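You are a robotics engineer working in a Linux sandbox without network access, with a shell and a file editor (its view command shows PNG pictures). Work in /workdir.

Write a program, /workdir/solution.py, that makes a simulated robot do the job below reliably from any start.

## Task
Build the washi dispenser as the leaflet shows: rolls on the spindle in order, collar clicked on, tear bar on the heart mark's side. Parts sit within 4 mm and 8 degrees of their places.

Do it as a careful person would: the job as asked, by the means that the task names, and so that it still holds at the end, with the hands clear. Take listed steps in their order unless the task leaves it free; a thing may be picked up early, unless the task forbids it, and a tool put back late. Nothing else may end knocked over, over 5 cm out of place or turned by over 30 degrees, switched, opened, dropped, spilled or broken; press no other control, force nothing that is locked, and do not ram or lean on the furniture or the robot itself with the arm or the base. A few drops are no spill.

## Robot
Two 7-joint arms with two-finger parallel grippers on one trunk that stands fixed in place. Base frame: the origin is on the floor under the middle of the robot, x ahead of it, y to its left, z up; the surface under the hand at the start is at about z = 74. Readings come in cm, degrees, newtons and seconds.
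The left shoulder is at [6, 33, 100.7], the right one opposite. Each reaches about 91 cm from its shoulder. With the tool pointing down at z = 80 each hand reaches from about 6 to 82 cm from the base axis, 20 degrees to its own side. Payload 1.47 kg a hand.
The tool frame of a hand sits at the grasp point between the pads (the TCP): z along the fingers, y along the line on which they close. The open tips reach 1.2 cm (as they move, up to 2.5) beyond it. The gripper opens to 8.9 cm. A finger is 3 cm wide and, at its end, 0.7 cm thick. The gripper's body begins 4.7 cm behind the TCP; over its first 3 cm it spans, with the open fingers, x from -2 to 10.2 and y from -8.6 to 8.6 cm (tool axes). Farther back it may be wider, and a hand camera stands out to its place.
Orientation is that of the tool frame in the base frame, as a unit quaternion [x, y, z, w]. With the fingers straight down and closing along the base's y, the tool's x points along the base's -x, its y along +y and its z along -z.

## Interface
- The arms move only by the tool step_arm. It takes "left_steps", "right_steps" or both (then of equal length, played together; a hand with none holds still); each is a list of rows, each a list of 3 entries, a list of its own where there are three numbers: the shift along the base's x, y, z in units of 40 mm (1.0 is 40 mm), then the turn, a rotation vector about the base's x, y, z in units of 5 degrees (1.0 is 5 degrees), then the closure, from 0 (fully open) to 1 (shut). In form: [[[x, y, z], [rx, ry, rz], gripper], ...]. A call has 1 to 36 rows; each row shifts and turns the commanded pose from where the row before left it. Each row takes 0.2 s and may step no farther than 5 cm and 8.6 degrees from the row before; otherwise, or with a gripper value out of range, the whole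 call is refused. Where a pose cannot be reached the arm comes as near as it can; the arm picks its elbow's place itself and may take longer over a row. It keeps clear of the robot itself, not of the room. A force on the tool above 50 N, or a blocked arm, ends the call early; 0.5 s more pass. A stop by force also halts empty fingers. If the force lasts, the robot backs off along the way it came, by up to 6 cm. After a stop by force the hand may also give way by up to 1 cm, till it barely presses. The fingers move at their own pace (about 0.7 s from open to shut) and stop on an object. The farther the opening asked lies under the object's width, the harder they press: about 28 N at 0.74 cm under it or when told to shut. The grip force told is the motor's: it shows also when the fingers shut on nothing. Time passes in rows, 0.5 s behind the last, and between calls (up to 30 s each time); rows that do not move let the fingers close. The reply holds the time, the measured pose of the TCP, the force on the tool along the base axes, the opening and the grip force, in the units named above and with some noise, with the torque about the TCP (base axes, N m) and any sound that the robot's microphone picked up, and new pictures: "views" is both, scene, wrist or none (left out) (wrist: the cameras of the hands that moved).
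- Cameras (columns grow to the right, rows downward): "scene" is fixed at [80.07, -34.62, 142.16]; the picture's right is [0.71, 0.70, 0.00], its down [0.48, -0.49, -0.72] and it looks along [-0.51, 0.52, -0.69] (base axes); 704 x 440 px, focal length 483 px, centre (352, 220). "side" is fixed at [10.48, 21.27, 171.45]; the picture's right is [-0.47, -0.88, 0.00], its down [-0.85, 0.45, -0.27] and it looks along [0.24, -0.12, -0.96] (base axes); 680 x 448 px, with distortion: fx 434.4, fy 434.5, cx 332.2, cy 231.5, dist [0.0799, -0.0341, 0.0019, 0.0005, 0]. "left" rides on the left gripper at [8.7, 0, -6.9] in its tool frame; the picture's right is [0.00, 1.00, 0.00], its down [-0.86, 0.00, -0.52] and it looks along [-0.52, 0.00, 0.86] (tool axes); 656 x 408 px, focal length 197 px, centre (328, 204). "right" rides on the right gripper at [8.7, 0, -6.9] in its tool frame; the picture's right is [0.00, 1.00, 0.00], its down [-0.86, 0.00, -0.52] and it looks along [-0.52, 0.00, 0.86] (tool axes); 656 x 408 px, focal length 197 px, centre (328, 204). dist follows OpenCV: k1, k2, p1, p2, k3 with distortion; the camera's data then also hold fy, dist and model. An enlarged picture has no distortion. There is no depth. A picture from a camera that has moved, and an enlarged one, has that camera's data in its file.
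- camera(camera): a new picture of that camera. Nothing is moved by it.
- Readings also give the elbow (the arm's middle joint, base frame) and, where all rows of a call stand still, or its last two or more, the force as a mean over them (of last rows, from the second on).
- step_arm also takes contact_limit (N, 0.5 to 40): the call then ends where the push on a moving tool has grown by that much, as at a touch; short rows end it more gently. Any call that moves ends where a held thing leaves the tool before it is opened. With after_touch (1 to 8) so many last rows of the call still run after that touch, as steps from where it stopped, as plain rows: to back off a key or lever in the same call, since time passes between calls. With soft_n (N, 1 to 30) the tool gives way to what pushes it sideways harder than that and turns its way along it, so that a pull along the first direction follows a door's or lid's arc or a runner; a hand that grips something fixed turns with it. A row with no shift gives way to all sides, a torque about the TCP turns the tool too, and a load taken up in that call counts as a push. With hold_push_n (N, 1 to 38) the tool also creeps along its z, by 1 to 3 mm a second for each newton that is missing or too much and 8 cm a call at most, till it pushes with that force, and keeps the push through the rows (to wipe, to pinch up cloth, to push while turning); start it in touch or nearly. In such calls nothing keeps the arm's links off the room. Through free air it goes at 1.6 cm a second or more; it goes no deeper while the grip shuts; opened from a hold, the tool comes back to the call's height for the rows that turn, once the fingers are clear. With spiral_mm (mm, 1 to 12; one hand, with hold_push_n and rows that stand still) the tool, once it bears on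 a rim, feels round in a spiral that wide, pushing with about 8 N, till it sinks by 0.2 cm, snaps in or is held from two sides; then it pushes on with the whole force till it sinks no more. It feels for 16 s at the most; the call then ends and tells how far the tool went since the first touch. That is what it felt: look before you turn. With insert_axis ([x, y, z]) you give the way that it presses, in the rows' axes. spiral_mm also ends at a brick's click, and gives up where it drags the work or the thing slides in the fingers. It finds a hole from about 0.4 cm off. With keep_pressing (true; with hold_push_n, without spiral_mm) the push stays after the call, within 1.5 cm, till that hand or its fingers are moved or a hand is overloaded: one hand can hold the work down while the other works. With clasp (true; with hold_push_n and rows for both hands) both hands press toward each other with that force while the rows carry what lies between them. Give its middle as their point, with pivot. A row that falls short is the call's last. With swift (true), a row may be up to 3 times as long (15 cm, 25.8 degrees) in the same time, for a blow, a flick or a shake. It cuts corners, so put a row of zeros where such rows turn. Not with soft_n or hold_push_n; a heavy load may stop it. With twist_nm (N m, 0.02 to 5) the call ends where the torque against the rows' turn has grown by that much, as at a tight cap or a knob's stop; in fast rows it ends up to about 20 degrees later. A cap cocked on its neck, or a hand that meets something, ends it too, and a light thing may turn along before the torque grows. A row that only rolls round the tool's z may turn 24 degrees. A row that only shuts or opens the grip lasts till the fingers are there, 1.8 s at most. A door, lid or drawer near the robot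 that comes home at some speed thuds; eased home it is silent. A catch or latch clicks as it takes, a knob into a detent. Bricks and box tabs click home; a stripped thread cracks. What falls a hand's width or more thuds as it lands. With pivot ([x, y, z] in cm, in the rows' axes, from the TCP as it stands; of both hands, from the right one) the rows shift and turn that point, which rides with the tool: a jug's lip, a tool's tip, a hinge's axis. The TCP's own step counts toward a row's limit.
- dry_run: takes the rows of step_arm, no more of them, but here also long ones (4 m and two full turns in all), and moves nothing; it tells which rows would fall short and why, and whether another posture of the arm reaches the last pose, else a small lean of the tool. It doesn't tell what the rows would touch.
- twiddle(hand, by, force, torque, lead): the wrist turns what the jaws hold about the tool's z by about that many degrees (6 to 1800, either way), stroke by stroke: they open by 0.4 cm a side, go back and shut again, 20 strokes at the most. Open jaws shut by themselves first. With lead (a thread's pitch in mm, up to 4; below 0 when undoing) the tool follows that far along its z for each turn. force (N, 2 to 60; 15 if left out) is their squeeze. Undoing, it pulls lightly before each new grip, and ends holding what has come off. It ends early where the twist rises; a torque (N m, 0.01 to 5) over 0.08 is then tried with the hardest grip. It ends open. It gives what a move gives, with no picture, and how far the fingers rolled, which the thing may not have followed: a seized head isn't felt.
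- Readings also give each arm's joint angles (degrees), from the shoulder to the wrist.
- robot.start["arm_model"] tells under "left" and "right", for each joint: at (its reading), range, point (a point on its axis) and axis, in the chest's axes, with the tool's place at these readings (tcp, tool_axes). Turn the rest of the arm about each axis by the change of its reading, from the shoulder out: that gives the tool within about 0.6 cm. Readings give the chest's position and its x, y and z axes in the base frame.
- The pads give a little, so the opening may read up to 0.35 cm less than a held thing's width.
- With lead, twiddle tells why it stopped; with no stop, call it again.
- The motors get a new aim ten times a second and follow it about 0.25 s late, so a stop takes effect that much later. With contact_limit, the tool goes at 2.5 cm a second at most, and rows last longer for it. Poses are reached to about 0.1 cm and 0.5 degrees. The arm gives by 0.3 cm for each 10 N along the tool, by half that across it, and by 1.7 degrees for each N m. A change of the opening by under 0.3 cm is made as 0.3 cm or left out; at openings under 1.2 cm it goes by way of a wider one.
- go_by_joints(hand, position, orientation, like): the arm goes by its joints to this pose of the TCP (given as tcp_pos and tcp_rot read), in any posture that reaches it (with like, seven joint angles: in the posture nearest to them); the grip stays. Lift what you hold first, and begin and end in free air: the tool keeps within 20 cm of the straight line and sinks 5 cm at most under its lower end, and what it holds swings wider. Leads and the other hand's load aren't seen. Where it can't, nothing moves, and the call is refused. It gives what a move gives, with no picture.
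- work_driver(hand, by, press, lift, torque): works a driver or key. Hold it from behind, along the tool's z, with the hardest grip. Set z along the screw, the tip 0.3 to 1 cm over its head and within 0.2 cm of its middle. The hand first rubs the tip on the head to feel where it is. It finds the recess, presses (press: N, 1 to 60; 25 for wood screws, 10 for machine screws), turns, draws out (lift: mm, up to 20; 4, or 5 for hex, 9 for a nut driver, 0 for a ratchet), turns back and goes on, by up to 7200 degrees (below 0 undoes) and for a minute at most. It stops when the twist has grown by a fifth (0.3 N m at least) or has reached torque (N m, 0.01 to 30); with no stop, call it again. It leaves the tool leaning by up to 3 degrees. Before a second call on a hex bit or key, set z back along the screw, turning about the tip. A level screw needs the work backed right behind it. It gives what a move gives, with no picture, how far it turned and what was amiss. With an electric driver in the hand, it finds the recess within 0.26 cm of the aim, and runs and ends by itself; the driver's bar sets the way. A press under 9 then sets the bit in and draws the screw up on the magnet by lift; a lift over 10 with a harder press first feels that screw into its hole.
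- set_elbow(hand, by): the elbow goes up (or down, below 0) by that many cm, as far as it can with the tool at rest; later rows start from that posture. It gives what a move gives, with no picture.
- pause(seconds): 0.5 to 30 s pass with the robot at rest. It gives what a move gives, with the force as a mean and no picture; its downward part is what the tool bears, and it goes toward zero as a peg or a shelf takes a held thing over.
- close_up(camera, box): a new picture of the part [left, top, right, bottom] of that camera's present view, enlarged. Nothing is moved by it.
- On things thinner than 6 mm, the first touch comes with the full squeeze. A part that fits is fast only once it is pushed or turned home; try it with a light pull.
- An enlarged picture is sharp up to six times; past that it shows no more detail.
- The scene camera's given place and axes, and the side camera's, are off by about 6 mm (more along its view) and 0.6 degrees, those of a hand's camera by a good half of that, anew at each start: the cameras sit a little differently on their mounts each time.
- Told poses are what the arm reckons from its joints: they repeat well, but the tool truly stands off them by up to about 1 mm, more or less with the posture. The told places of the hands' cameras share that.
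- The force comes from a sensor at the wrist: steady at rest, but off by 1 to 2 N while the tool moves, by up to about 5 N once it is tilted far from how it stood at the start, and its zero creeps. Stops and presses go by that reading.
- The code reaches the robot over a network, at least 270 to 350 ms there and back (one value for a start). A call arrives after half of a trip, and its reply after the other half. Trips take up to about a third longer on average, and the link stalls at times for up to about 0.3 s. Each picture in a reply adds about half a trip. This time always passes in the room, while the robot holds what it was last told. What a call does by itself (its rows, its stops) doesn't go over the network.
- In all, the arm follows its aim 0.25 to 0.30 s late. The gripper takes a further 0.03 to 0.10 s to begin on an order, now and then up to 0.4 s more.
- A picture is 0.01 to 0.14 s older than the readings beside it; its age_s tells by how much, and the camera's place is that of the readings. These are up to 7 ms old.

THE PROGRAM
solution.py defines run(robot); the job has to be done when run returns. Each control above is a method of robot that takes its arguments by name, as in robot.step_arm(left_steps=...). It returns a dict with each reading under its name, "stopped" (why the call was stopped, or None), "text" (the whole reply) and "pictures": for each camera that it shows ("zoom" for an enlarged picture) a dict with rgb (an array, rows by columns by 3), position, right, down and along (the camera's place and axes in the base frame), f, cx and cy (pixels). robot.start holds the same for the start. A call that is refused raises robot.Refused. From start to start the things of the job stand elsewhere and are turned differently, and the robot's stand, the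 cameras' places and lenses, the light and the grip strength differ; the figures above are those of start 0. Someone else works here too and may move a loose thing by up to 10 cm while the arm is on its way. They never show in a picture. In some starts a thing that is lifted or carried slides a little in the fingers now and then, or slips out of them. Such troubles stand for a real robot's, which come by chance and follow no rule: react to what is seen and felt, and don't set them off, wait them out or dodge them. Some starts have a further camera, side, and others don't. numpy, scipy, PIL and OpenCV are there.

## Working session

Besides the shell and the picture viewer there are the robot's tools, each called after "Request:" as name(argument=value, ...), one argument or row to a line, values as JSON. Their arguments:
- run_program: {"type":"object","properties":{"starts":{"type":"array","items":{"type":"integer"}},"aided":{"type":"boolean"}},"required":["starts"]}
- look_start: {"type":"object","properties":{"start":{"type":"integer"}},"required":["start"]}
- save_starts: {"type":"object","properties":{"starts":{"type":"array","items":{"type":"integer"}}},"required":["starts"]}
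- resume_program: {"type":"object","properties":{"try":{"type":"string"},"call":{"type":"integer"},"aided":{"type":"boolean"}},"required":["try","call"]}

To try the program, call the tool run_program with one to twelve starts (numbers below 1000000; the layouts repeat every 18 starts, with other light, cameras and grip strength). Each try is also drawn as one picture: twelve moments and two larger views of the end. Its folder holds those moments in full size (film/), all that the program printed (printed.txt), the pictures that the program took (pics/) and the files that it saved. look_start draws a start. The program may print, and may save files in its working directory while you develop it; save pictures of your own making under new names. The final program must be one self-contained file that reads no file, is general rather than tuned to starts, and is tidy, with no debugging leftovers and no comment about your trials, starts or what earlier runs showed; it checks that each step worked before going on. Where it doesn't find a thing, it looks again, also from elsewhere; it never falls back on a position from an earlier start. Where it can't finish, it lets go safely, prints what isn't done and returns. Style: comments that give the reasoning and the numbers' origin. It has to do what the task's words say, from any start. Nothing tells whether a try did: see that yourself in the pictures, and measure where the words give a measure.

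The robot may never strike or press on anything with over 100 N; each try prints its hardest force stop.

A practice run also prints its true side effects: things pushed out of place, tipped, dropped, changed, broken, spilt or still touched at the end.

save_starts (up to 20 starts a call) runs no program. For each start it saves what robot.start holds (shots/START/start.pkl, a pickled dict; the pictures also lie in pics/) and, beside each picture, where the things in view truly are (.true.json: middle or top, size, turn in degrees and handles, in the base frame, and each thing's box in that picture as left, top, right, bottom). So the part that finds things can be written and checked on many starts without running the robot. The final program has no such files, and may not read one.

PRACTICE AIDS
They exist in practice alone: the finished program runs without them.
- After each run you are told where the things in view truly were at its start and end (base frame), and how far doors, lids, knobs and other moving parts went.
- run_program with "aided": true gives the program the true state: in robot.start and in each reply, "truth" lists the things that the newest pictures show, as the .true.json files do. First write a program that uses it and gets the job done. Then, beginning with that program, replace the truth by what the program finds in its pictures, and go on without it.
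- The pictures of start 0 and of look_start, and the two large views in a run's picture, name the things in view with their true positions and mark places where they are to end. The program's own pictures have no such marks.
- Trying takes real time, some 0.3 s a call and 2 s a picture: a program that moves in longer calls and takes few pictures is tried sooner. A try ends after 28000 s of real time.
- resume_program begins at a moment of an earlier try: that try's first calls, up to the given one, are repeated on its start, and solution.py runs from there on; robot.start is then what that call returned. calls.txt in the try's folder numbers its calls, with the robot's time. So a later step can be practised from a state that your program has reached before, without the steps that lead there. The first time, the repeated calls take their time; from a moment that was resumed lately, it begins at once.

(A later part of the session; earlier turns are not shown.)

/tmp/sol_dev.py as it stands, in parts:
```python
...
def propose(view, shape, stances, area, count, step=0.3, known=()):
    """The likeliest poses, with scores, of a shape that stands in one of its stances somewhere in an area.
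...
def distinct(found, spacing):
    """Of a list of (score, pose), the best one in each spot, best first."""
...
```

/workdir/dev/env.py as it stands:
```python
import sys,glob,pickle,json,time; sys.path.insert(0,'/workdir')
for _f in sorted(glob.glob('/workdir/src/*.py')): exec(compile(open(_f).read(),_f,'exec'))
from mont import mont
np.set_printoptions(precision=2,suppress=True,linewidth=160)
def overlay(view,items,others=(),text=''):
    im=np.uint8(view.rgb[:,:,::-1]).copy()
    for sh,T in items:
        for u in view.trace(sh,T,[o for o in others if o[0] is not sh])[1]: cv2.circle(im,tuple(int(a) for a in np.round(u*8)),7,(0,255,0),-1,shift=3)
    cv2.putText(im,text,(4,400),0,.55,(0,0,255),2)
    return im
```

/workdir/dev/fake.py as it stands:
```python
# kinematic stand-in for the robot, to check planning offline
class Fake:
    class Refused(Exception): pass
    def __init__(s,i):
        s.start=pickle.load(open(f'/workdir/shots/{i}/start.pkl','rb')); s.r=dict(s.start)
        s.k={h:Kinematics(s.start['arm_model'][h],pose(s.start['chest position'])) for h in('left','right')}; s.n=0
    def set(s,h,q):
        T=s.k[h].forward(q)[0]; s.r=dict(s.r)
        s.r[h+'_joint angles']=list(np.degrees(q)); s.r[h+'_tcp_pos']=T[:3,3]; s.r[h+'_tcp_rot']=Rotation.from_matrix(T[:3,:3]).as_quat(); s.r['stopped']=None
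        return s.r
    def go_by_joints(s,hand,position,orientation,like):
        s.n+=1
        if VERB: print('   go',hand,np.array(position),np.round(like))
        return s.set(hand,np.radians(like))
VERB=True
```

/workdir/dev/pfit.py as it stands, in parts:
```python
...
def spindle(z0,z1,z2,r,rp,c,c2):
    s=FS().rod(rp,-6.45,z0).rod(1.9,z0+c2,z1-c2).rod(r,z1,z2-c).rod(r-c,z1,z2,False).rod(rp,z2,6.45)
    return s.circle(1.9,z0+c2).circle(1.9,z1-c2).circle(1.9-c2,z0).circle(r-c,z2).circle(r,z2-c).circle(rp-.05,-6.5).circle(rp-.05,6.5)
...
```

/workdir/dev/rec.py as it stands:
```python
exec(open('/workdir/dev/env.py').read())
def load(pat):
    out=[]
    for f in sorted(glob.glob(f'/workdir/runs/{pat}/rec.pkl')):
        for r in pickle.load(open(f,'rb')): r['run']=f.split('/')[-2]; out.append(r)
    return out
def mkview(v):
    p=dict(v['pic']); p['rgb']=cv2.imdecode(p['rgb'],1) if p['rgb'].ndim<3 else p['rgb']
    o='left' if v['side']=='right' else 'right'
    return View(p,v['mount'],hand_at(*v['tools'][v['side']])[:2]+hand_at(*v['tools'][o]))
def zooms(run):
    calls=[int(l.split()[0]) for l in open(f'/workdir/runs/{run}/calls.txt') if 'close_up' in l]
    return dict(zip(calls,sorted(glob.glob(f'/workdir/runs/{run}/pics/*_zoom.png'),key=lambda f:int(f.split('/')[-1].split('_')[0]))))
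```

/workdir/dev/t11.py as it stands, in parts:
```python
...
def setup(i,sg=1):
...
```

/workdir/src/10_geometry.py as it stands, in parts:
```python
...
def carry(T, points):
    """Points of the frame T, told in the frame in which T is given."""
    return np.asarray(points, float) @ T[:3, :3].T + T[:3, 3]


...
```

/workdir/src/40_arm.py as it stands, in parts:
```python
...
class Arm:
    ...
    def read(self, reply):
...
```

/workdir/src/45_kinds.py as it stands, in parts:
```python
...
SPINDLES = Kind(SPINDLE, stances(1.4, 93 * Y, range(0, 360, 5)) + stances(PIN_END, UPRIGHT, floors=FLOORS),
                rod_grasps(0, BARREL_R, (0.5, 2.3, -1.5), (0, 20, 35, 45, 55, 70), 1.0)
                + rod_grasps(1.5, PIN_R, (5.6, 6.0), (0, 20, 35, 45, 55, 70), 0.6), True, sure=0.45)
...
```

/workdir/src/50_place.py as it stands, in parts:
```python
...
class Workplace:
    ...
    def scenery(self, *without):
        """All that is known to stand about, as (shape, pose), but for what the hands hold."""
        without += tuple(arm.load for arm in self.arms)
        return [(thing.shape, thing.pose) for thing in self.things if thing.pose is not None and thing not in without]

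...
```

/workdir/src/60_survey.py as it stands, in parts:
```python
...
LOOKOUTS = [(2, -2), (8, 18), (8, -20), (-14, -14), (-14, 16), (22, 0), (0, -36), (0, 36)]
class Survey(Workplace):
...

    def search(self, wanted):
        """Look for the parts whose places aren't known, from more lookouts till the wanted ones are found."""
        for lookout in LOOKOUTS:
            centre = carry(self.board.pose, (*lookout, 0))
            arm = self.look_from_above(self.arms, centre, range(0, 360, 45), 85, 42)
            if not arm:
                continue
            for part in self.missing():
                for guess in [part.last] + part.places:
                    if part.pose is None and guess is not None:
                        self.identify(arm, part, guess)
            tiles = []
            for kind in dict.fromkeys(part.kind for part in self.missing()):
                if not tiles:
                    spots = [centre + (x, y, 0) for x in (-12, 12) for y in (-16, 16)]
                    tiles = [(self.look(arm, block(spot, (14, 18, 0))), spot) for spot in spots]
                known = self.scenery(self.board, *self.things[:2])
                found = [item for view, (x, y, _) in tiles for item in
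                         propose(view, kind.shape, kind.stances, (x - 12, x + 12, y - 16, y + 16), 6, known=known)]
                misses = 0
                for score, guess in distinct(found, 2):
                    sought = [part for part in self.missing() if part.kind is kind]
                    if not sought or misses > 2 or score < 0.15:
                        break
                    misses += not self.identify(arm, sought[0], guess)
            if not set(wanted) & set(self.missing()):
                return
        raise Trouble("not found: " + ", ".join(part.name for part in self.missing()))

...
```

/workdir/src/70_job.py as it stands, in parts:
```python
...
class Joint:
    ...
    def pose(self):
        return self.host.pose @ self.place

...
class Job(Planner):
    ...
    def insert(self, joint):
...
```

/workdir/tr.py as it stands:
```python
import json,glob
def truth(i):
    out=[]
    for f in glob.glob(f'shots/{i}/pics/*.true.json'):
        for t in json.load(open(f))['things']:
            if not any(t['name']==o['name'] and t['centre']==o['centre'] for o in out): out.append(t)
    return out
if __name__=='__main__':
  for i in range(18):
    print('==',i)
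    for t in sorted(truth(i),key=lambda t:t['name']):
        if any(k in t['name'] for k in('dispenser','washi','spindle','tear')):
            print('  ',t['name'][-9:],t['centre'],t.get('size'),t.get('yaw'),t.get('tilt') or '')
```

View /workdir/v/a.png

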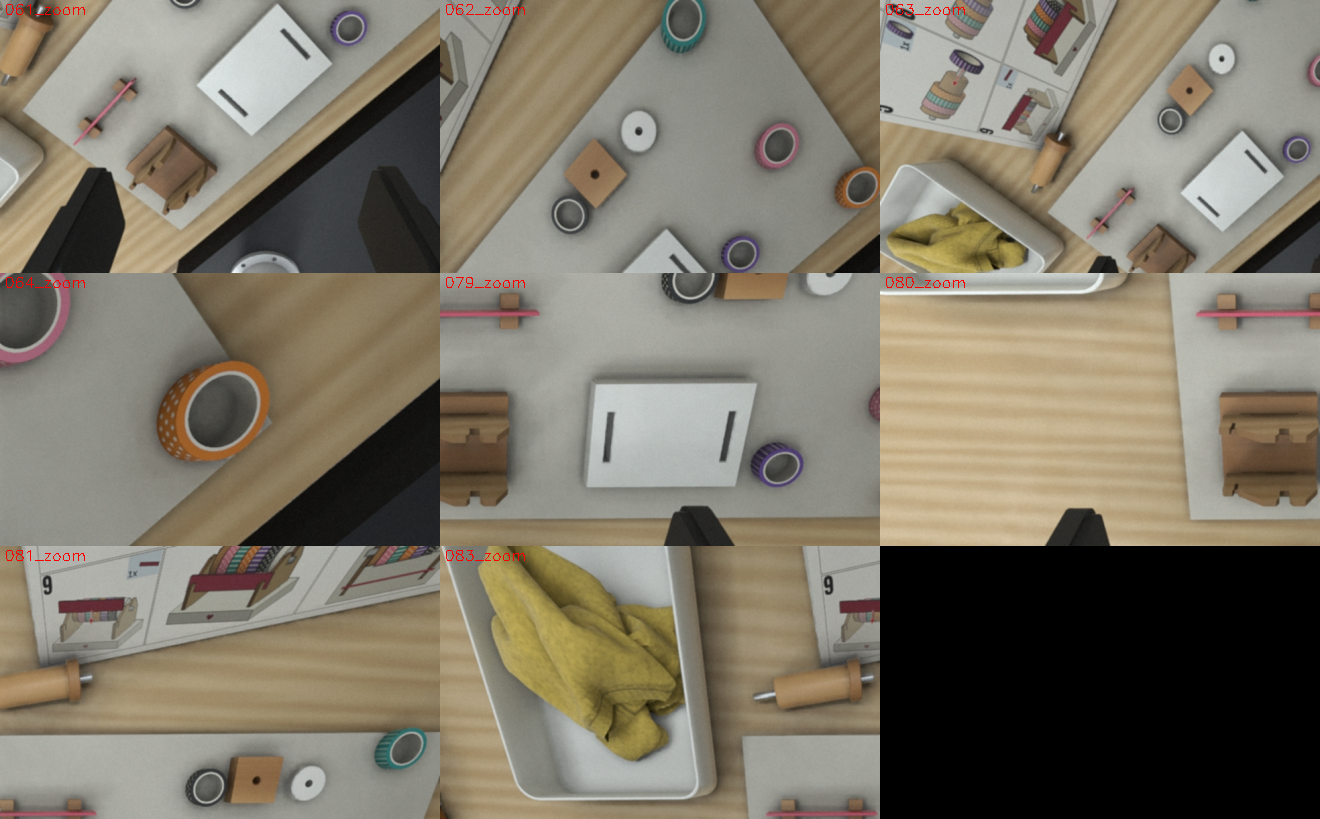

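```bash
cd /workdir; cat > dev/t23.py <<'E'
# rank of the true spindle among the proposals, on recorded tiles
__name__='x'; exec(open('/workdir/dev/t11.py').read()); exec(open('/workdir/dev/rec.py').read().split('\n',1)[1])
import os
def tiles_of(run):
    R=load(run); z=zooms(run); ex={r['n']:r for r in R if r['what']=='examine'}
    out=[]; ks=sorted(z); i=0
    while i<len(ks)-4 and len(out)<3:
        k=ks[i]
        if all(k+d in z and k+d not in ex for d in range(4)) and k+4 in ex and k>30-8:
            v=ex[k+4]['view']; T=[]
            for d in range(4):
                p=json.load(open(z[k+d][:-4]+'.json')); p['rgb']=cv2.imread(z[k+d])[:,:,::-1]
                T.append(mkview({**v,'pic':p}))
            out.append(T); i+=4
        else: i+=1
    return out
def bench(runs,part='spindle',show=False):
  for run in runs:
    i=int(run.split('start')[1])%18; j=setup(i); true=j.spindle.pose[:3,3]; j.spindle.pose=None; o=[]
    for T in tiles_of(run)[:2]:
        c=T[0].eye+T[0].pose[:3,2]*0; 
        centre=min((carry(j.board.pose,(*l,0)) for l in LOOKOUTS),key=lambda c:np.linalg.norm((c-T[0].eye)[:2]))
        spots=[centre+(x,y,0) for x in(-12,12) for y in(-16,16)]
        t=time.time(); found=j.proposals(SPINDLES,list(zip(T,spots)))
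        k=[n for n,(s,G) in enumerate(found) if np.linalg.norm((G[:3,3]-true)[:2])<1.8]
        o.append((k[0],round(float(found[k[0]][0]),2),round(float(max(s for n,(s,G) in enumerate(found) if np.linalg.norm((G[:3,3]-true)[:2])>5)),2)) if k else None)
    print(run[-3:],i,o,f'{time.time()-t:.0f}s',flush=True)
E
python3 - <<'E'
import sys; sys.path.insert(0,'/workdir/dev'); from sub import sub
sub('src/60_survey.py','''                known = self.scenery(self.board, *self.things[:2])
                found = [item for view, (x, y, _) in tiles for item in
                         propose(view, kind.shape, kind.stances, (x - 12, x + 12, y - 16, y + 16), 6, known=known)]
                misses = 0
                for score, guess in distinct(found, 2):
''','''                misses = 0
                for score, guess in self.proposals(kind, tiles):
''','''    def search(self, wanted):''','''    def proposals(self, kind, tiles):
        known = self.scenery(self.board, *self.things[:2])
        found = [item for view, (x, y, _) in tiles for item in
                 propose(view, kind.shape, kind.stances, (x - 12, x + 12, y - 16, y + 16), 6, known=known)]
        return distinct(found, 2)

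    def search(self, wanted):''')
E
cat > dev/t24.py <<'E'
exec(open('/workdir/dev/t23.py').read())
runs=sorted(os.path.basename(f) for f in glob.glob('runs/01[34]_*'))
bench(runs[int(sys.argv[1])::2])
E
export OMP_NUM_THREADS=1 OPENBLAS_NUM_THREADS=1; python3 dev/t24.py 0 > /tmp/o0 2>&1 & python3 dev/t24.py 1 > /tmp/o1 2>&1; wait; cat /tmp/o0 /tmp/o1
```

```text
t13 13 [None] 4s
201 3 [(0, 0.35, 0.34)] 4s
203 5 [(0, 0.37, 0.33), None] 1s
216 0 [(2, 0.28, 0.3), (4, 0.28, 0.31)] 3s
220 4 [(7, 0.19, 0.31), (8, 0.19, 0.32)] 3s
224 8 [(13, 0.16, 0.32), (11, 0.16, 0.31)] 4s
226 10 [(0, 0.3, 0.29)] 3s
228 12 [(0, 0.31, 0.3)] 4s
231 15 [(0, 0.33, 0.31), None] 3s
200 2 [(1, 0.32, 0.33)] 4s
202 4 [(8, 0.17, 0.29), (6, 0.17, 0.29)] 3s
204 6 [(0, 0.39, 0.33)] 4s
217 1 [None, None] 3s
223 7 [(9, 0.27, 0.32), (9, 0.27, 0.32)] 3s
225 9 [(4, 0.23, 0.26), (5, 0.21, 0.26)] 4s
227 11 [(5, 0.27, 0.3), (4, 0.26, 0.3)] 4s
230 14 [(4, 0.28, 0.31), (3, 0.28, 0.3)] 3s
232 16 [(0, 0.36, 0.32)] 3s
```

```bash
cd /workdir && wc -l src/*.py && cat src/10_geometry.py src/20_parts.py
```

```text
  253 src/10_geometry.py
   82 src/20_parts.py
  272 src/30_vision.py
  216 src/40_arm.py
   90 src/45_kinds.py
  148 src/50_place.py
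  216 src/60_survey.py
  487 src/70_job.py
 1764 total
import copy
import functools
import heapq
import itertools

import cv2
import numpy as np
from scipy.spatial.transform import Rotation

# ------------------------------------------------------------------ frames
# Lengths are in cm and angles in degrees. A pose is a 4 x 4 matrix.

X, Y, Z = np.eye(3)


def unit(v):
    return v / np.maximum(np.linalg.norm(v, axis=-1, keepdims=True), 1e-9)


def turn(rotvec):
    return Rotation.from_rotvec(np.array(rotvec, float), degrees=True).as_matrix()


def rotvec(R):
    return Rotation.from_matrix(R[:3, :3]).as_rotvec(degrees=True)


def pose(position=(0, 0, 0), R=np.eye(3)):
    T = np.eye(4)
    T[:3, :3], T[:3, 3] = R, position
    return T


def inv(T):
    return pose(-T[:3, :3].T @ T[:3, 3], T[:3, :3].T)


def carry(T, points):
    """Points of the frame T, told in the frame in which T is given."""
    return np.asarray(points, float) @ T[:3, :3].T + T[:3, 3]


def shifted(T, by):
    return pose(by) @ T


def nudged(T, change):
    """T after a shift and a turn (six numbers) in its own axes."""
    return T @ pose(change[:3], turn(change[3:6]))


def angle(a, b):
    return np.degrees(np.arccos(np.clip(unit(a) @ unit(b), -1, 1)))


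def heading(v):
    return np.degrees(np.arctan2(v[1], v[0]))


def swing(a, b):
    """The shortest turn that takes direction a to direction b."""
    axis = np.cross(a, b)
    return turn(angle(a, b) * unit(axis if np.linalg.norm(axis) > 1e-9 else np.cross(a, X + 0.1 * Y)))


def apart(A, B):
    """Distance and angle between two poses."""
    return np.linalg.norm(A[:3, 3] - B[:3, 3]), np.linalg.norm(rotvec(inv(A) @ B))


def between(A, B, share):
    return pose(A[:3, 3] + share * (B[:3, 3] - A[:3, 3]),
                turn(share * rotvec(B[:3, :3] @ A[:3, :3].T)) @ A[:3, :3])


def span(low, high, step):
    """Evenly spaced values from low to high, at most a step apart."""
    return np.linspace(low, high, int(np.ceil((high - low) / step - 1e-9)) + 1)


# ------------------------------------------------------------------ shapes

def ring(radius, z, spacing, bright=0):
    """Edge points round the z axis."""
    t = np.linspace(0, 2 * np.pi, max(24, round(2 * np.pi * radius / spacing)), endpoint=False)
    out = np.c_[np.cos(t), np.sin(t), 0 * t]
    return np.c_[radius * out + z * Z, np.cross(Z, out), bright * out]


class Shape:
    """A rigid thing: convex solids (for occlusion and clearance) and the edges that a camera sees.

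    An edge point has a tangent and, where one side of it is always the brighter one, a direction
    toward that side. Round parts also have tubes and soft rims, which show only where they make the outline.
    """

    def __init__(self, spacing=0.15):
        self.spacing = spacing
        self.planes, self.firsts = np.zeros((0, 4)), []     # outward normal and offset; each solid's first
        self.wire = np.zeros((0, 3))                        # points along the solids' own edges
        self.edges, self.tubes, self.rims = np.zeros((0, 9)), [], []
        self.stretch = np.ones(3)                           # of the edges alone, for a ring that is squeezed

    def prism(self, outline, low, high, axes=(0, 1, 2)):
        """The hull of an outline in the first two of the axes, drawn out along the third."""
        a = cv2.convexHull(np.float32(outline))[:, 0].astype(float)
        b = np.roll(a, -1, 0)
        n = unit((b - a) @ [[0, -1], [1, 0]])
        order = np.argsort(axes)
        normals = np.vstack([np.c_[n, np.zeros(len(n))], Z, -Z])[:, order]
        step = 3 * self.spacing
        rim = np.vstack([np.linspace(p, q, int(np.linalg.norm(q - p) / step) + 1, False) for p, q in zip(a, b)])
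        wire = [np.c_[rim, np.full(len(rim), z)] for z in (low, high)]
        wire += [np.c_[a, np.full(len(a), z)] for z in span(low, high, step)[1:-1]]
        return self.solids(np.c_[normals, np.r_[(n * a).sum(1), high, -low]], [0], np.vstack(wire)[:, order])

    def solids(self, planes, firsts, wire):
        self.firsts = self.firsts + [len(self.planes) + first for first in firsts]
        self.planes, self.wire = np.vstack([self.planes, planes]), np.vstack([self.wire, wire])
        self.middle = (self.wire.min(0) + self.wire.max(0)) / 2
        self.radius = np.linalg.norm(self.wire - self.middle, axis=1).max()
        return self

    def box(self, x, y, z):
        return self.prism(list(itertools.product(x, y)), *z)

    def rod(self, radius, low, high, outlined=True):
        t = np.linspace(0, 2 * np.pi, 20, endpoint=False)
        if outlined:
            self.tubes.append((radius, low, high))
        return self.prism(radius * np.c_[np.cos(t), np.sin(t)], low, high)

    def line(self, a, b, bright=(0, 0, 0)):
        a, b = np.array(a, float), np.array(b, float)
        count = max(2, round(np.linalg.norm(b - a) / self.spacing))
        points = a + np.outer((np.arange(count) + 0.5) / count, b - a)
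        self.edges = np.vstack([self.edges, np.c_[points, np.tile(np.r_[unit(b - a), bright], (count, 1))]])
        return self

    def frame(self, x, y, z, bright=0):
        """A level rectangle; bright is 1 if it is brighter outside, -1 if inside."""
        c = np.array([(x[0], y[0], z), (x[1], y[0], z), (x[1], y[1], z), (x[0], y[1], z)], float)
        for a, b in zip(c, np.roll(c, -1, 0)):
            self.line(a, b, bright * unit(np.cross(b - a, Z)))
        return self

    def circle(self, radius, z, bright=0):
        self.edges = np.vstack([self.edges, ring(radius, z, self.spacing, bright)])
        return self

    def rim(self, radius, z, face, rounding):
        """The rounded edge between a tube and its end, which faces up (1) or down (-1)."""
        self.rims.append((ring(radius - rounding, z - face * rounding, self.spacing), face, rounding))
        return self

    def joined(self, other, T):
        """This shape with another one set at T in it. Outlines of round parts are kept only about z."""
        both, R = copy.copy(self), T[:3, :3]
        normals = other.planes[:, :3] @ R.T
        both.solids(np.c_[normals, other.planes[:, 3] + normals @ T[:3, 3]], other.firsts, carry(T, other.wire))
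        both.edges = np.vstack([self.edges, np.c_[carry(T, other.edges[:, :3]), other.edges[:, 3:6] @ R.T,
                                                  other.edges[:, 6:] @ R.T]])
        if R[2, 2] > 0.99:
            both.tubes = self.tubes + [(radius, low + T[2, 3], high + T[2, 3]) for radius, low, high in other.tubes]
            both.rims = self.rims + [(core + T[2, 3] * np.eye(9)[2], *rest) for core, *rest in other.rims]
        return both

    def squeezed(self, share):
        """This round shape as an oval that is narrower by that share along y."""
        oval = copy.copy(self)
        oval.stretch = np.array([1, 1 - share, 1])
        return oval

    def outline(self, eye):
        """The edge points that show from eye (in the shape's frame), with the tubes' outlines."""
        eye = eye / self.stretch
        # The markings on a face run together where it is seen at a graze.
        facing = np.abs((np.cross(self.edges[:, 3:6], self.edges[:, 6:]) * unit(eye - self.edges[:, :3])).sum(1))
        rows, distance = [self.edges[(facing > 0.2) | ~self.edges[:, 6:].any(1)]], np.hypot(eye[0], eye[1])
        for radius, low, high in self.tubes:
            if distance > 1.5 * radius:
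                z = span(low, high, self.spacing)[1:-1]
                for side in (-1, 1):
                    t = np.arctan2(eye[1], eye[0]) + side * np.arccos(radius / distance)
                    row = [radius * np.cos(t), radius * np.sin(t), 0, 0, 0, 1, 0, 0, 0]
                    rows.append(row + np.outer(z, np.eye(9)[2]))
        for core, face, rounding in self.rims:
            # The outline runs where the surface is square to the line of sight.
            normals = unit(np.cross(core[:, 3:6], eye - core[:, :3]))
            normals *= face * np.sign(normals[:, 2:])
            rows.append((core + np.pad(rounding * normals, ((0, 0), (0, 6))))[(normals * core[:, :3])[:, :2].sum(1) > 0])
        rows = np.vstack(rows)
        return rows[~self.hides(rows[:, :3], eye, -0.012)] * np.tile(self.stretch, 3)

    def hides(self, points, eye, grow):
        """Which of the points the solids, grown by that much, hide from eye."""
        room = self.planes[:, 3] + grow - points @ self.planes[:, :3].T
        rate = (eye - points) @ self.planes[:, :3].T
        rate[np.abs(rate) < 1e-9] = 1e-9
        enter = np.maximum.reduceat(np.where(rate < 0, room / rate, 0), self.firsts, 1)
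        leave = np.minimum.reduceat(np.where(rate > 0, room / rate, 1), self.firsts, 1)
        return (np.maximum(enter, 0) < np.minimum(leave, 1)).any(1)

    def distance(self, points):
        """Distance of each point from the solids; a little short near their corners."""
        beyond = points @ self.planes[:, :3].T - self.planes[:, 3]
        return np.maximum.reduceat(beyond, self.firsts, 1).min(1)


def gap(these, those, enough=3.0):
    """The least distance between two lists of (shape, pose), counted no farther than enough."""
    for (a, A), (b, B) in itertools.product(these, those):
        a_in_b = inv(B) @ A
        if b.distance(carry(a_in_b, [a.middle]))[0] > a.radius + enough:
            continue
        for one, other, T in ((a, b, a_in_b), (b, a, inv(a_in_b))):
            points = carry(T, one.wire)
            points = points[((points - other.middle) ** 2).sum(1) < (other.radius + enough) ** 2]
            if len(points):
                enough = min(enough, other.distance(points).min())
        if enough < 0:
            break
    return enough


def in_sight(points, eye, screens):
    """Which of the points none of the screens, a list of (shape, pose), hides from eye."""
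    seen = np.ones(len(points), bool)
    for shape, T in screens:
        back = inv(T)
        ends, start = carry(back, points[seen]), carry(back, eye)
        rays = unit(ends - start)
        if (np.linalg.norm(np.cross(rays, shape.middle - start), axis=1) < shape.radius).any():
            seen[seen] = ~shape.hides(ends, start, 0.04)
    return seen


def cheapest(candidates):
    """Best-first search; returns the best candidate's result, or None.

    A candidate is a generator that yields the costs it runs into, test by test, and returns its result.
    So the slow tests are spent on the promising ones alone.
    """
    heap = [(0.0, k, candidate) for k, candidate in enumerate(candidates)]
    while heap:
        cost, k, candidate = heapq.heappop(heap)
        try:
            cost += next(candidate)
        except StopIteration as end:
            return end.value
        if cost < np.inf:
            heapq.heappush(heap, (cost, k, candidate))
    return None


# ------------------------------------------------------------------ the kit
# All measures of the kit were taken from calibrated close-ups of its parts.

TABLE_Z = 74.0          # given with the robot
BOARD_Z = TABLE_Z + 1   # the kit's board is 1 cm thick

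# Spindle: z runs from the flange to the long pin, the origin is in the middle.
PIN_END, FLANGE_FOOT, FLANGE_TOP, BARREL_END = 6.5, -5.15, -3.95, 3.95
PIN_R, BARREL_R, FLANGE_R = 0.4, 1.5, 1.9
SPINDLE = (Shape().rod(PIN_R, 0.1 - PIN_END, FLANGE_FOOT).rod(FLANGE_R, FLANGE_FOOT + 0.14, FLANGE_TOP - 0.14)
           .rod(BARREL_R, FLANGE_TOP, BARREL_END - 0.33).rod(PIN_R, BARREL_END - 0.33, PIN_END - 0.1)
           .rim(PIN_R, -PIN_END, -1, 0.1).rim(FLANGE_R, FLANGE_FOOT, -1, 0.14).rim(FLANGE_R, FLANGE_TOP, 1, 0.14)
           .rim(BARREL_R, BARREL_END, 1, 0.33).rim(PIN_R, PIN_END, 1, 0.1))

# Roll and collar: z is the axis. A roll's white core shows as a bright ring on both faces.
ROLL_R, ROLL_H, COLLAR_R, COLLAR_H = 2.1, 1.5, 1.9, 1.2
ROLL = Shape().rod(ROLL_R, -ROLL_H / 2, ROLL_H / 2)
COLLAR = Shape().rod(COLLAR_R, -0.5, 0.5).rod(COLLAR_R - 0.1, -COLLAR_H / 2, COLLAR_H / 2, False)
for face in (-1, 1):
    ROLL.circle(1.55, face * 0.76, 1).circle(1.70, face * 0.76, -1).rim(ROLL_R, face * 0.76, face, 0.02)
    COLLAR.circle(0.43, face * 0.6, 1).circle(1.8, face * 0.6, -1).circle(COLLAR_R, face * 0.5)

# Cheek: a 0.6 cm plate in the x-z plane, the origin at the root of its tab, the bar's slit toward -x.
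TAB, CHEEK_T, CHEEK_TOP = 1.45, 0.6, 5.3
NOTCH_X, NOTCH_Z, SLIT_X, SLIT_Z, SLIT_TOP = 1.35, 3.6, -3.05, 2.22, 3.5
CHEEK_OUTLINE = [(-2.5, 0), (-4.25, 0), (-4.25, 3.27), (-4.0, 3.5), (-3.36, 3.5), (-3.21, 3.3), (-3.21, 2.22),
                 (-2.88, 2.22), (-2.88, 3.3), (-2.68, 3.56), (-0.45, 5.3), (0.62, 5.3), (0.92, 4.8), (0.92, 3.6),
                 (1.78, 3.6), (1.78, 4.8), (2.08, 5.3), (3.16, 5.3), (4.35, 3.2), (4.35, 0), (2.5, 0),
                 (2.5, -1.3), (2.37, -1.45), (-2.37, -1.45), (-2.5, -1.3)]
CHEEK = Shape()
for piece in (CHEEK_OUTLINE[1:6] + [(-3.21, 0)], CHEEK_OUTLINE[8:13] + [(0.92, 0), (-2.88, 0)],
              CHEEK_OUTLINE[15:20] + [(1.78, 0)], CHEEK_OUTLINE[20:] + [(-2.5, 2.22), (2.5, 2.22)],
              [(-4.25, 0), (-4.25, 2.22), (0, 3.6), (1.78, 3.6), (4.35, 0)]):
    CHEEK.prism(piece, -CHEEK_T / 2, CHEEK_T / 2, (0, 2, 1))
for (x0, z0), (x1, z1) in zip(CHEEK_OUTLINE, np.roll(CHEEK_OUTLINE, -1, 0)):
    for y in (-CHEEK_T / 2, CHEEK_T / 2):
        CHEEK.line((x0, y, z0), (x1, y, z1))
    CHEEK.line((x0, -0.24, z0), (x0, 0.24, z0))

# Tear bar: long in x, thin in y, the origin in the middle.
BAR_L, BAR_T, BAR_H = 12.8, 0.3, 2.2
BAR = Shape().box((-6.4, 6.4), (-0.15, 0.15), (-1.1, 1.1))
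for face in (-1, 1):
    BAR.frame((-6.4, 6.4), (-0.15, 0.15), face * 1.1)
    for y in (-0.15, 0.15):
        BAR.line((face * 6.4, y, -1.1), (face * 6.4, y, 1.1))

# Base: the origin in the middle of its top, the heart on its -x side, a slot for a cheek at each end.
BASE_H, SLOT_Y = 2.0, 5.55
BASE = Shape(0.25).box((-5.2, 5.2), (-7.2, 7.2), (-BASE_H, -0.04)).frame((-5.2, 5.2), (-7.2, 7.2), 0, -1)
for y in (-SLOT_Y, SLOT_Y):
    BASE.frame((-2.52, 2.52), (y - 0.32, y + 0.32), -0.04, 1)

# The stand, whose hole holds the spindle upright; the origin in the middle of its top.
STAND = Shape().box((-2.5, 2.5), (-2.5, 2.5), (-1.8, -0.06)).frame((-2.49, 2.49), (-2.49, 2.49), -0.01)
STAND.circle(0.43, -0.06, 1)
ON_STAND = pose(-FLANGE_FOOT * Z)      # the spindle in it

# The board with the stand, the cheeks' rack and the bar's rests; the origin in the middle of its top.
STAND_ON_BOARD = pose((10, -5.5, 1.8))
RACK_SLOTS = [pose((x, 19.5, 1.75), turn(-90 * Z)) for x in (-3, -9)]
BAR_REST = pose((6.5, 19, 1.5), turn(90 * Z))
HOLDERS = [Shape(0.25).box(x, y, (0, top)) for x, y, top in
           (((-11, -1), (15, 24), 1.7), ((4.5, 8.5), (14.2, 15.8), 1.3), ((4.5, 8.5), (22.2, 23.8), 1.3))]
BOARD = (Shape(0.5).box((-15, 15), (-28, 28), (-1, 0)).frame((-15, 15), (-28, 28), 0)
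         .frame((-11, -1), (15, 24), 1.7).frame((7.5, 12.5), (-8, -3), 1.8))

# The leaflet, a sheet 42 cm wide that leans back by 30 degrees; the origin in the middle of its foot.
LEAFLET = Shape(0.6).prism([(0, 0), (15.3, 26.5), (19.3, 0)], -21, 21, (0, 2, 1))
LEAFLET.line((0, -21, 0.3), (0, 21, 0.3))
for y in (-21, 21):
    LEAFLET.line((0, y, 0), (11.5, y, 20))

# The table, and the room to leave to other people's things beside the board's far corners.
TABLE = Shape(20).box((0, 120), (-80, 80), (TABLE_Z - 5, TABLE_Z))
NEIGHBOURS = [Shape(0.6).box((8, 35), (31, 55), (-1, 9)), Shape(0.6).box((9, 30), (-52, -30.5), (-1, 3.5))]

# The leaflet's steps 2 to 6, from the flange up, with each roll's colour relative to its white core.
ROLL_COLOURS = {"pink": (0.94, 0.61, 0.74), "teal": (0.25, 0.64, 0.65), "orange": (0.95, 0.59, 0.30),
                "purple": (0.54, 0.43, 0.76), "black": (0.29, 0.29, 0.32)}
```

```bash
cd /workdir && cat src/30_vision.py
```

```text
# ------------------------------------------------------------------ seeing
# Things are found by their edges: a shape's edge points are projected into a picture, and its
# pose is changed till they lie on the picture's edges. That holds under any light and colour cast.

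class View:
    """A hand camera's picture, with the camera's pose and what stood in front of it at the time."""

    def __init__(self, picture, mount, screens=()):
        axes = np.c_[picture["right"], picture["down"], picture["along"]]
        self.told = pose(picture["position"], Rotation.from_matrix(axes).as_matrix())
        self.pose = self.told @ mount
        self.f = picture["f"]
        self.centre = np.array([picture["cx"], picture["cy"]]) - 0.5
        self.screens = list(screens)
        self.rgb = cv2.GaussianBlur(np.float32(picture["rgb"]), (0, 0), 0.8)
        self.size = np.array(self.rgb.shape[1::-1])
        self.slopes = [cv2.Sobel(self.rgb, cv2.CV_32F, k, 1 - k, scale=1 / 8) for k in (1, 0)]
        # Most of a picture is plain, so the median slope is its grain.
        self.faint = 1.0 + 2 * np.median(np.linalg.norm(self.slopes[0], axis=2))

    @property
    def eye(self):
        return self.pose[:3, 3]

    def project(self, points):
        q = carry(inv(self.pose), points)
        return self.f * q[..., :2] / np.maximum(q[..., 2:], 0.1) + self.centre

    def shows(self, points, others=()):
        """Which of the points are in the picture and not hidden."""
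        pixels = self.project(points)
        seen = ((pixels > 3) & (pixels < self.size - 4)).all(1)
        seen[seen] = in_sight(points[seen], self.eye, self.screens + list(others))
        return seen

    def colours(self, points):
        return sample(self.rgb, self.project(points)[None])[0]

    def trace(self, shape, T, others=None):
        """A shape's edge points (in its own frame), their pixels, normals and brighter sides."""
        edges = shape.outline(carry(inv(T), self.eye))
        if others is not None:
            edges = edges[self.shows(carry(T, edges[:, :3]), others)]
        pixels, ahead, beside = (self.project(carry(T, edges[:, :3] + 0.01 * step))
                                 for step in (0, edges[:, 3:6], edges[:, 6:]))
        normals = unit(ahead - pixels) @ [[0, 1], [-1, 0]]
        bright = np.sign(((beside - pixels) * normals).sum(1)) * edges[:, 6:].any(1)
        return edges[:, :3], pixels, normals, bright

    def pull(self, points, normals):
        """How many pixels each point moves along its normal for a cm of each direction."""
        q = carry(inv(self.pose), points)
        inward = -(q[:, :2] * normals).sum(1) / q[:, 2]
        return (self.f / q[:, 2:] * np.c_[normals, inward]) @ self.pose[:3, :3].T

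    def peaks(self, pixels, normals, bright, reach):
        """Strength (0 to 1) and exact offset of the edges found along each normal, a column a pixel."""
        steps = np.arange(-reach - 1, reach + 2)
        tangents = normals @ [[0, -1], [1, 0]]
        rays = pixels[:, None] + steps[:, None] * normals[:, None]
        gx, gy = (sum(sample(g, rays + k * tangents[:, None]) for k in (-1.5, 0, 1.5)) / 3 for g in self.slopes)
        across, along = (gx * d[:, :1, None] + gy * d[:, 1:, None] for d in (normals, tangents))
        size = np.linalg.norm(across, axis=2) * (bright[:, None] * across.sum(2) >= 0)
        before, here, after = size[:, :-2], size[:, 1:-1], size[:, 2:]
        clear = np.maximum(here - 1.5 * np.linalg.norm(along, axis=2)[:, 1:-1] - 0.5 * self.faint, 0)
        strength = clear / (clear + self.faint) * (here > before) * (here >= after)
        return strength, steps[1:-1] + 0.5 * (before - after) / np.minimum(before - 2 * here + after, -1e-6)

    def edge_maps(self, slack, known):
        """For 16 directions of slope, and then for 8 of either sign: is there such an edge nearby?

        The edges of the known things, a list of (shape, pose), are left out.
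        """
        maps = np.zeros((24,) + self.rgb.shape[:2], np.float32)
        unknown = np.ones(self.rgb.shape[:2], np.uint8)
        for shape, T in known:
            hull = cv2.convexHull(np.int32(self.project(carry(T, shape.wire)).clip(-5000, 5000)))
            cv2.fillConvexPoly(unknown, hull, 0)
            cv2.polylines(unknown, [hull], True, 0, 5)
        for k in range(8):
            c, s = np.float32([np.cos(k * np.pi / 8), np.sin(k * np.pi / 8)])
            across, along = c * self.slopes[0] + s * self.slopes[1], c * self.slopes[1] - s * self.slopes[0]
            clear = np.maximum(np.linalg.norm(across, axis=2) - 2 * np.linalg.norm(along, axis=2) - self.faint, 0)
            maps[16 + k] = unknown * clear / (clear + 3 * self.faint)
            maps[k] = maps[16 + k] * (across.sum(2) > 0)
            maps[8 + k] = maps[16 + k] - maps[k]
        disc = cv2.getStructuringElement(cv2.MORPH_ELLIPSE, (2 * round(slack) + 1,) * 2)
        maps = np.array([cv2.GaussianBlur(cv2.dilate(m, disc), (0, 0), max(slack / 2, 0.5)) for m in maps])
        maps -= 0.7 * maps[16:].mean(0)     # a pattern has edges of all directions and speaks for nothing
        maps[:, [0, -1]] = maps[:, :, [0, -1]] = 0
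        return maps


def sample(image, pixels):
    return cv2.remap(image, np.float32(pixels), None, cv2.INTER_LINEAR, borderMode=cv2.BORDER_REPLICATE)


def propose(view, shape, stances, area, count, step=0.3, known=()):
    """The likeliest poses, with scores, of a shape that stands in one of its stances somewhere in an area.

    A stance is a pose at x = y = 0; the area is (x from, x to, y from, y to).
    """
    maps = view.edge_maps(0.8 * step * view.f / (view.eye[2] - BOARD_Z), known)
    width, height = view.size
    lens = np.array([[view.f, 0, view.centre[0]], [0, view.f, view.centre[1]], [0, 0, 1]]) @ inv(view.pose)[:3]
    found = []
    # Within a cell of some 10 cm a thing shows the same sides, so its edges are worked out once a cell.
    xs, ys = span(area[0], area[1], 36 * step), span(area[2], area[3], 36 * step)
    for x, y in itertools.product(zip(xs, xs[1:]), zip(ys, ys[1:])):
        places = np.array(list(itertools.product(np.arange(*x, step), np.arange(*y, step), [0])))
        places = places[view.shows(places + (BOARD_Z + 1) * Z)]
        if not len(places):
            continue
        moves = np.float32(places @ lens[:, :3].T)
        scores = []
        for stance in stances:
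            points, _, normals, bright = view.trace(shape, shifted(stance, places.mean(0)))
            some = np.linspace(0, len(points) - 1, 70).astype(int)
            slope = np.round(np.arctan2(normals[:, 1], normals[:, 0]) * 8 / np.pi).astype(int)
            layer = np.where(bright == 0, 16 + slope % 8, (slope + 8 * (bright < 0)) % 16)[some]
            at = np.float32(carry(stance, points[some]) @ lens[:, :3].T + lens[:, 3])
            u, v, w = (moves[:, k, None] + at[:, k] for k in range(3))
            w = np.maximum(w, 0.1)
            u, v = (u / w + 0.5).clip(0, width - 1).astype(np.int32), (v / w + 0.5).clip(0, height - 1).astype(np.int32)
            scores.append(maps.ravel()[(layer * height + v) * width + u].mean(1))
        scores = np.array(scores)
        for _ in range(5):
            stance, place = np.unravel_index(scores.argmax(), scores.shape)
            found.append((scores[stance, place], shifted(stances[stance], places[place])))
            scores[:, np.linalg.norm(places - places[place], axis=1) < 6 * step] = -1
    return distinct(found, 5 * step)[:count]


def distinct(found, spacing):
    """Of a list of (score, pose), the best one in each spot, best first."""
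    best = []
    for score, T in sorted(found, key=lambda item: -item[0]):
        if all(np.linalg.norm(T[:2, 3] - B[:2, 3]) > spacing for _, B in best):
            best.append((score, T))
    return best


class Fit:
    """A shape's pose, as guessed and then as the pictures tell it.

    doubt holds the guess's standard deviations: three shifts and three turns in the given axes
    (the base frame's if left out) about the given point (the shape's origin if left out).
    """

    def __init__(self, shape, guess, doubt, axes=np.eye(3), about=None):
        self.shape, self.guess, self.doubt = shape, guess, np.array(doubt, float)
        self.frame = pose(guess[:3, 3] if about is None else about, axes)
        self.change = np.zeros(6)
        self.matches = []       # for each view: the view, edge points, and the pixels, normals and weights found
        self.count = 0          # how many edge points were in view
        self.score = 0.0        # how much of the shape's edges the pictures bear out, 0 to 1

    @property
    def pose(self):
        return nudged(self.frame, self.change) @ inv(self.frame) @ self.guess

    def leverage(self, view, points, normals):
        """Pixels along the normals for a unit of each of the six changes."""
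        at = carry(self.pose, points)
        return wrench(nudged(self.frame, self.change), at, view.pull(at, normals))

    def search(self, views, others, wide):
        """Try many changes, ever closer round the best ones, for the one that lies on most edges."""
        levers, strengths = [], []
        for view in views:
            points, pixels, normals, bright = view.trace(self.shape, self.pose, others)
            if len(points):
                levers.append(self.leverage(view, points, normals))
                strengths.append(view.peaks(pixels, normals, bright, 90)[0])
        if not levers:
            return
        some = slice(None, None, 1 + sum(map(len, levers)) // 250)
        lever, strength = np.vstack(levers)[some], np.float32(np.vstack(strengths)[some])
        strength[:, [0, -1]] = 0
        doubt = self.doubt * wide
        spread = np.sqrt(((lever * doubt) ** 2).sum(1).mean())
        random = np.random.default_rng(0)
        best = np.zeros((1, 6))
        for blur in np.geomspace(np.clip(spread / 4, 1.2, 12), 1.2, 5):
            soft = np.zeros_like(strength)
            for k in range(-int(2 * blur), int(2 * blur) + 1):
                soft = np.maximum(soft, np.roll(strength, k, 1) * np.exp(-0.5 * (k / blur) ** 2))
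            soft[:, [0, -1]] = 0
            scatter = np.linalg.inv(lever.T @ lever / len(lever) / spread ** 2 * (len(best) > 1) + np.diag(doubt ** -2))
            tries = best[random.integers(len(best), size=4000)]
            tries = np.vstack([best, tries + random.normal(size=tries.shape) @ np.linalg.cholesky(scatter).T])
            columns = (tries @ lever.T + 90.5).clip(0, 180).astype(int)
            scores = soft[np.arange(len(soft)), columns].mean(1) - 0.004 * (((self.change + tries) / self.doubt) ** 2).sum(1)
            best, spread = tries[np.argsort(-scores)[:25]], 1.5 * blur
        self.change = self.change + best[0]

    def match(self, views, others, slack):
        """Pair each edge point with the picture's edge that is strongest and nearest."""
        self.matches, scores = [], []
        for view in views:
            points, pixels, normals, bright = view.trace(self.shape, self.pose, others)
            if len(points):
                strength, offset = view.peaks(pixels, normals, bright, int(3 * slack))
                worth = strength * np.exp(-0.5 * (offset / slack) ** 2)
                pick = np.arange(len(points)), worth.argmax(1)
                self.matches.append((view, points, pixels + offset[pick].clip(-20, 20)[:, None] * normals,
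                                     normals, worth[pick]))
                scores.append(worth[pick])
        self.count = sum(map(len, scores))
        self.score = np.concatenate(scores).sum() / max(self.count, 40) if scores else 0.0

    def settle(self, views, others=()):
        """Search twice, once with shifts alone at first, which is surer where the turn is about right."""
        start, results = self.change, []
        for first in (np.array([1, 1, 1, 0.1, 0.1, 0.1]), 1):
            self.change = start
            for wide in (first, 0.4):
                self.search(views, others, wide)
            for slack in (2.5, 1.8, 1.3):
                self.match(views, others, slack)
                adjust([self])
            self.match(views, others, 1.3)
            results.append((self.score, self.change))
        self.change = max(results, key=lambda result: result[0])[1]
        self.match(views, others, 1.3)
        return self


def wrench(frame, points, pulls):
    """Carry the pulls at points over to shifts (cm) and turns (degrees) of a frame in its own axes."""
    pulls = pulls @ frame[:3, :3]
    return np.c_[pulls, np.radians(np.cross(carry(inv(frame), points), pulls))]


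def adjust(fits, loose=(), view_doubt=1.0, mount_doubt=1e-6):
    """Least squares over the fits' matches; returns the change of the loose views' common mount.

    The loose views' poses may give, each by view_doubt and all together by mount_doubt. So things that
    show in one picture are measured against each other, free of the camera's own error.
    """
    doubt = np.concatenate([fit.doubt for fit in fits] + [np.ones(6) * view_doubt] * len(loose)
                           + [np.ones(6) * mount_doubt])
    x = np.concatenate([fit.change for fit in fits] + [np.zeros(6 * len(loose) + 6)])
    first = [view.pose for view in loose]
    for step in range(10 if loose else 3):
        normal, gradient = np.diag(doubt ** -2), x / doubt ** 2
        for k, fit in enumerate(fits):
            for view, points, pixels, normals, weights in fit.matches:
                at = carry(fit.pose, points)
                miss = ((view.project(at) - pixels) * normals).sum(1)
                J = np.zeros((len(at), len(x)))
                J[:, 6 * k:6 * k + 6] = fit.leverage(view, points, normals)
                if view in loose:
                    j = 6 * (len(fits) + loose.index(view))
                    J[:, j:j + 6] = J[:, -6:] = -wrench(view.pose, at, view.pull(at, normals))
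                # Far misses count for little, once loose views have had a few rounds to move into place.
                weights = weights / (1 + (miss / (30 if loose and step < 3 else 0.8)) ** 2)
                normal += J.T @ (weights[:, None] * J)
                gradient += J.T @ (weights * miss)
        x -= np.linalg.solve(normal, gradient)
        changes = x.reshape(-1, 6)
        for fit, change in zip(fits, changes):
            fit.change = change.copy()
        for view, T, change in zip(loose, first, changes[len(fits):]):
            view.pose = nudged(nudged(T, changes[-1]), change)
    return nudged(np.eye(4), x[-6:])


def best_fit(fits, views, others=()):
    return max((fit.settle(views, others) for fit in fits), key=lambda fit: fit.score)
```

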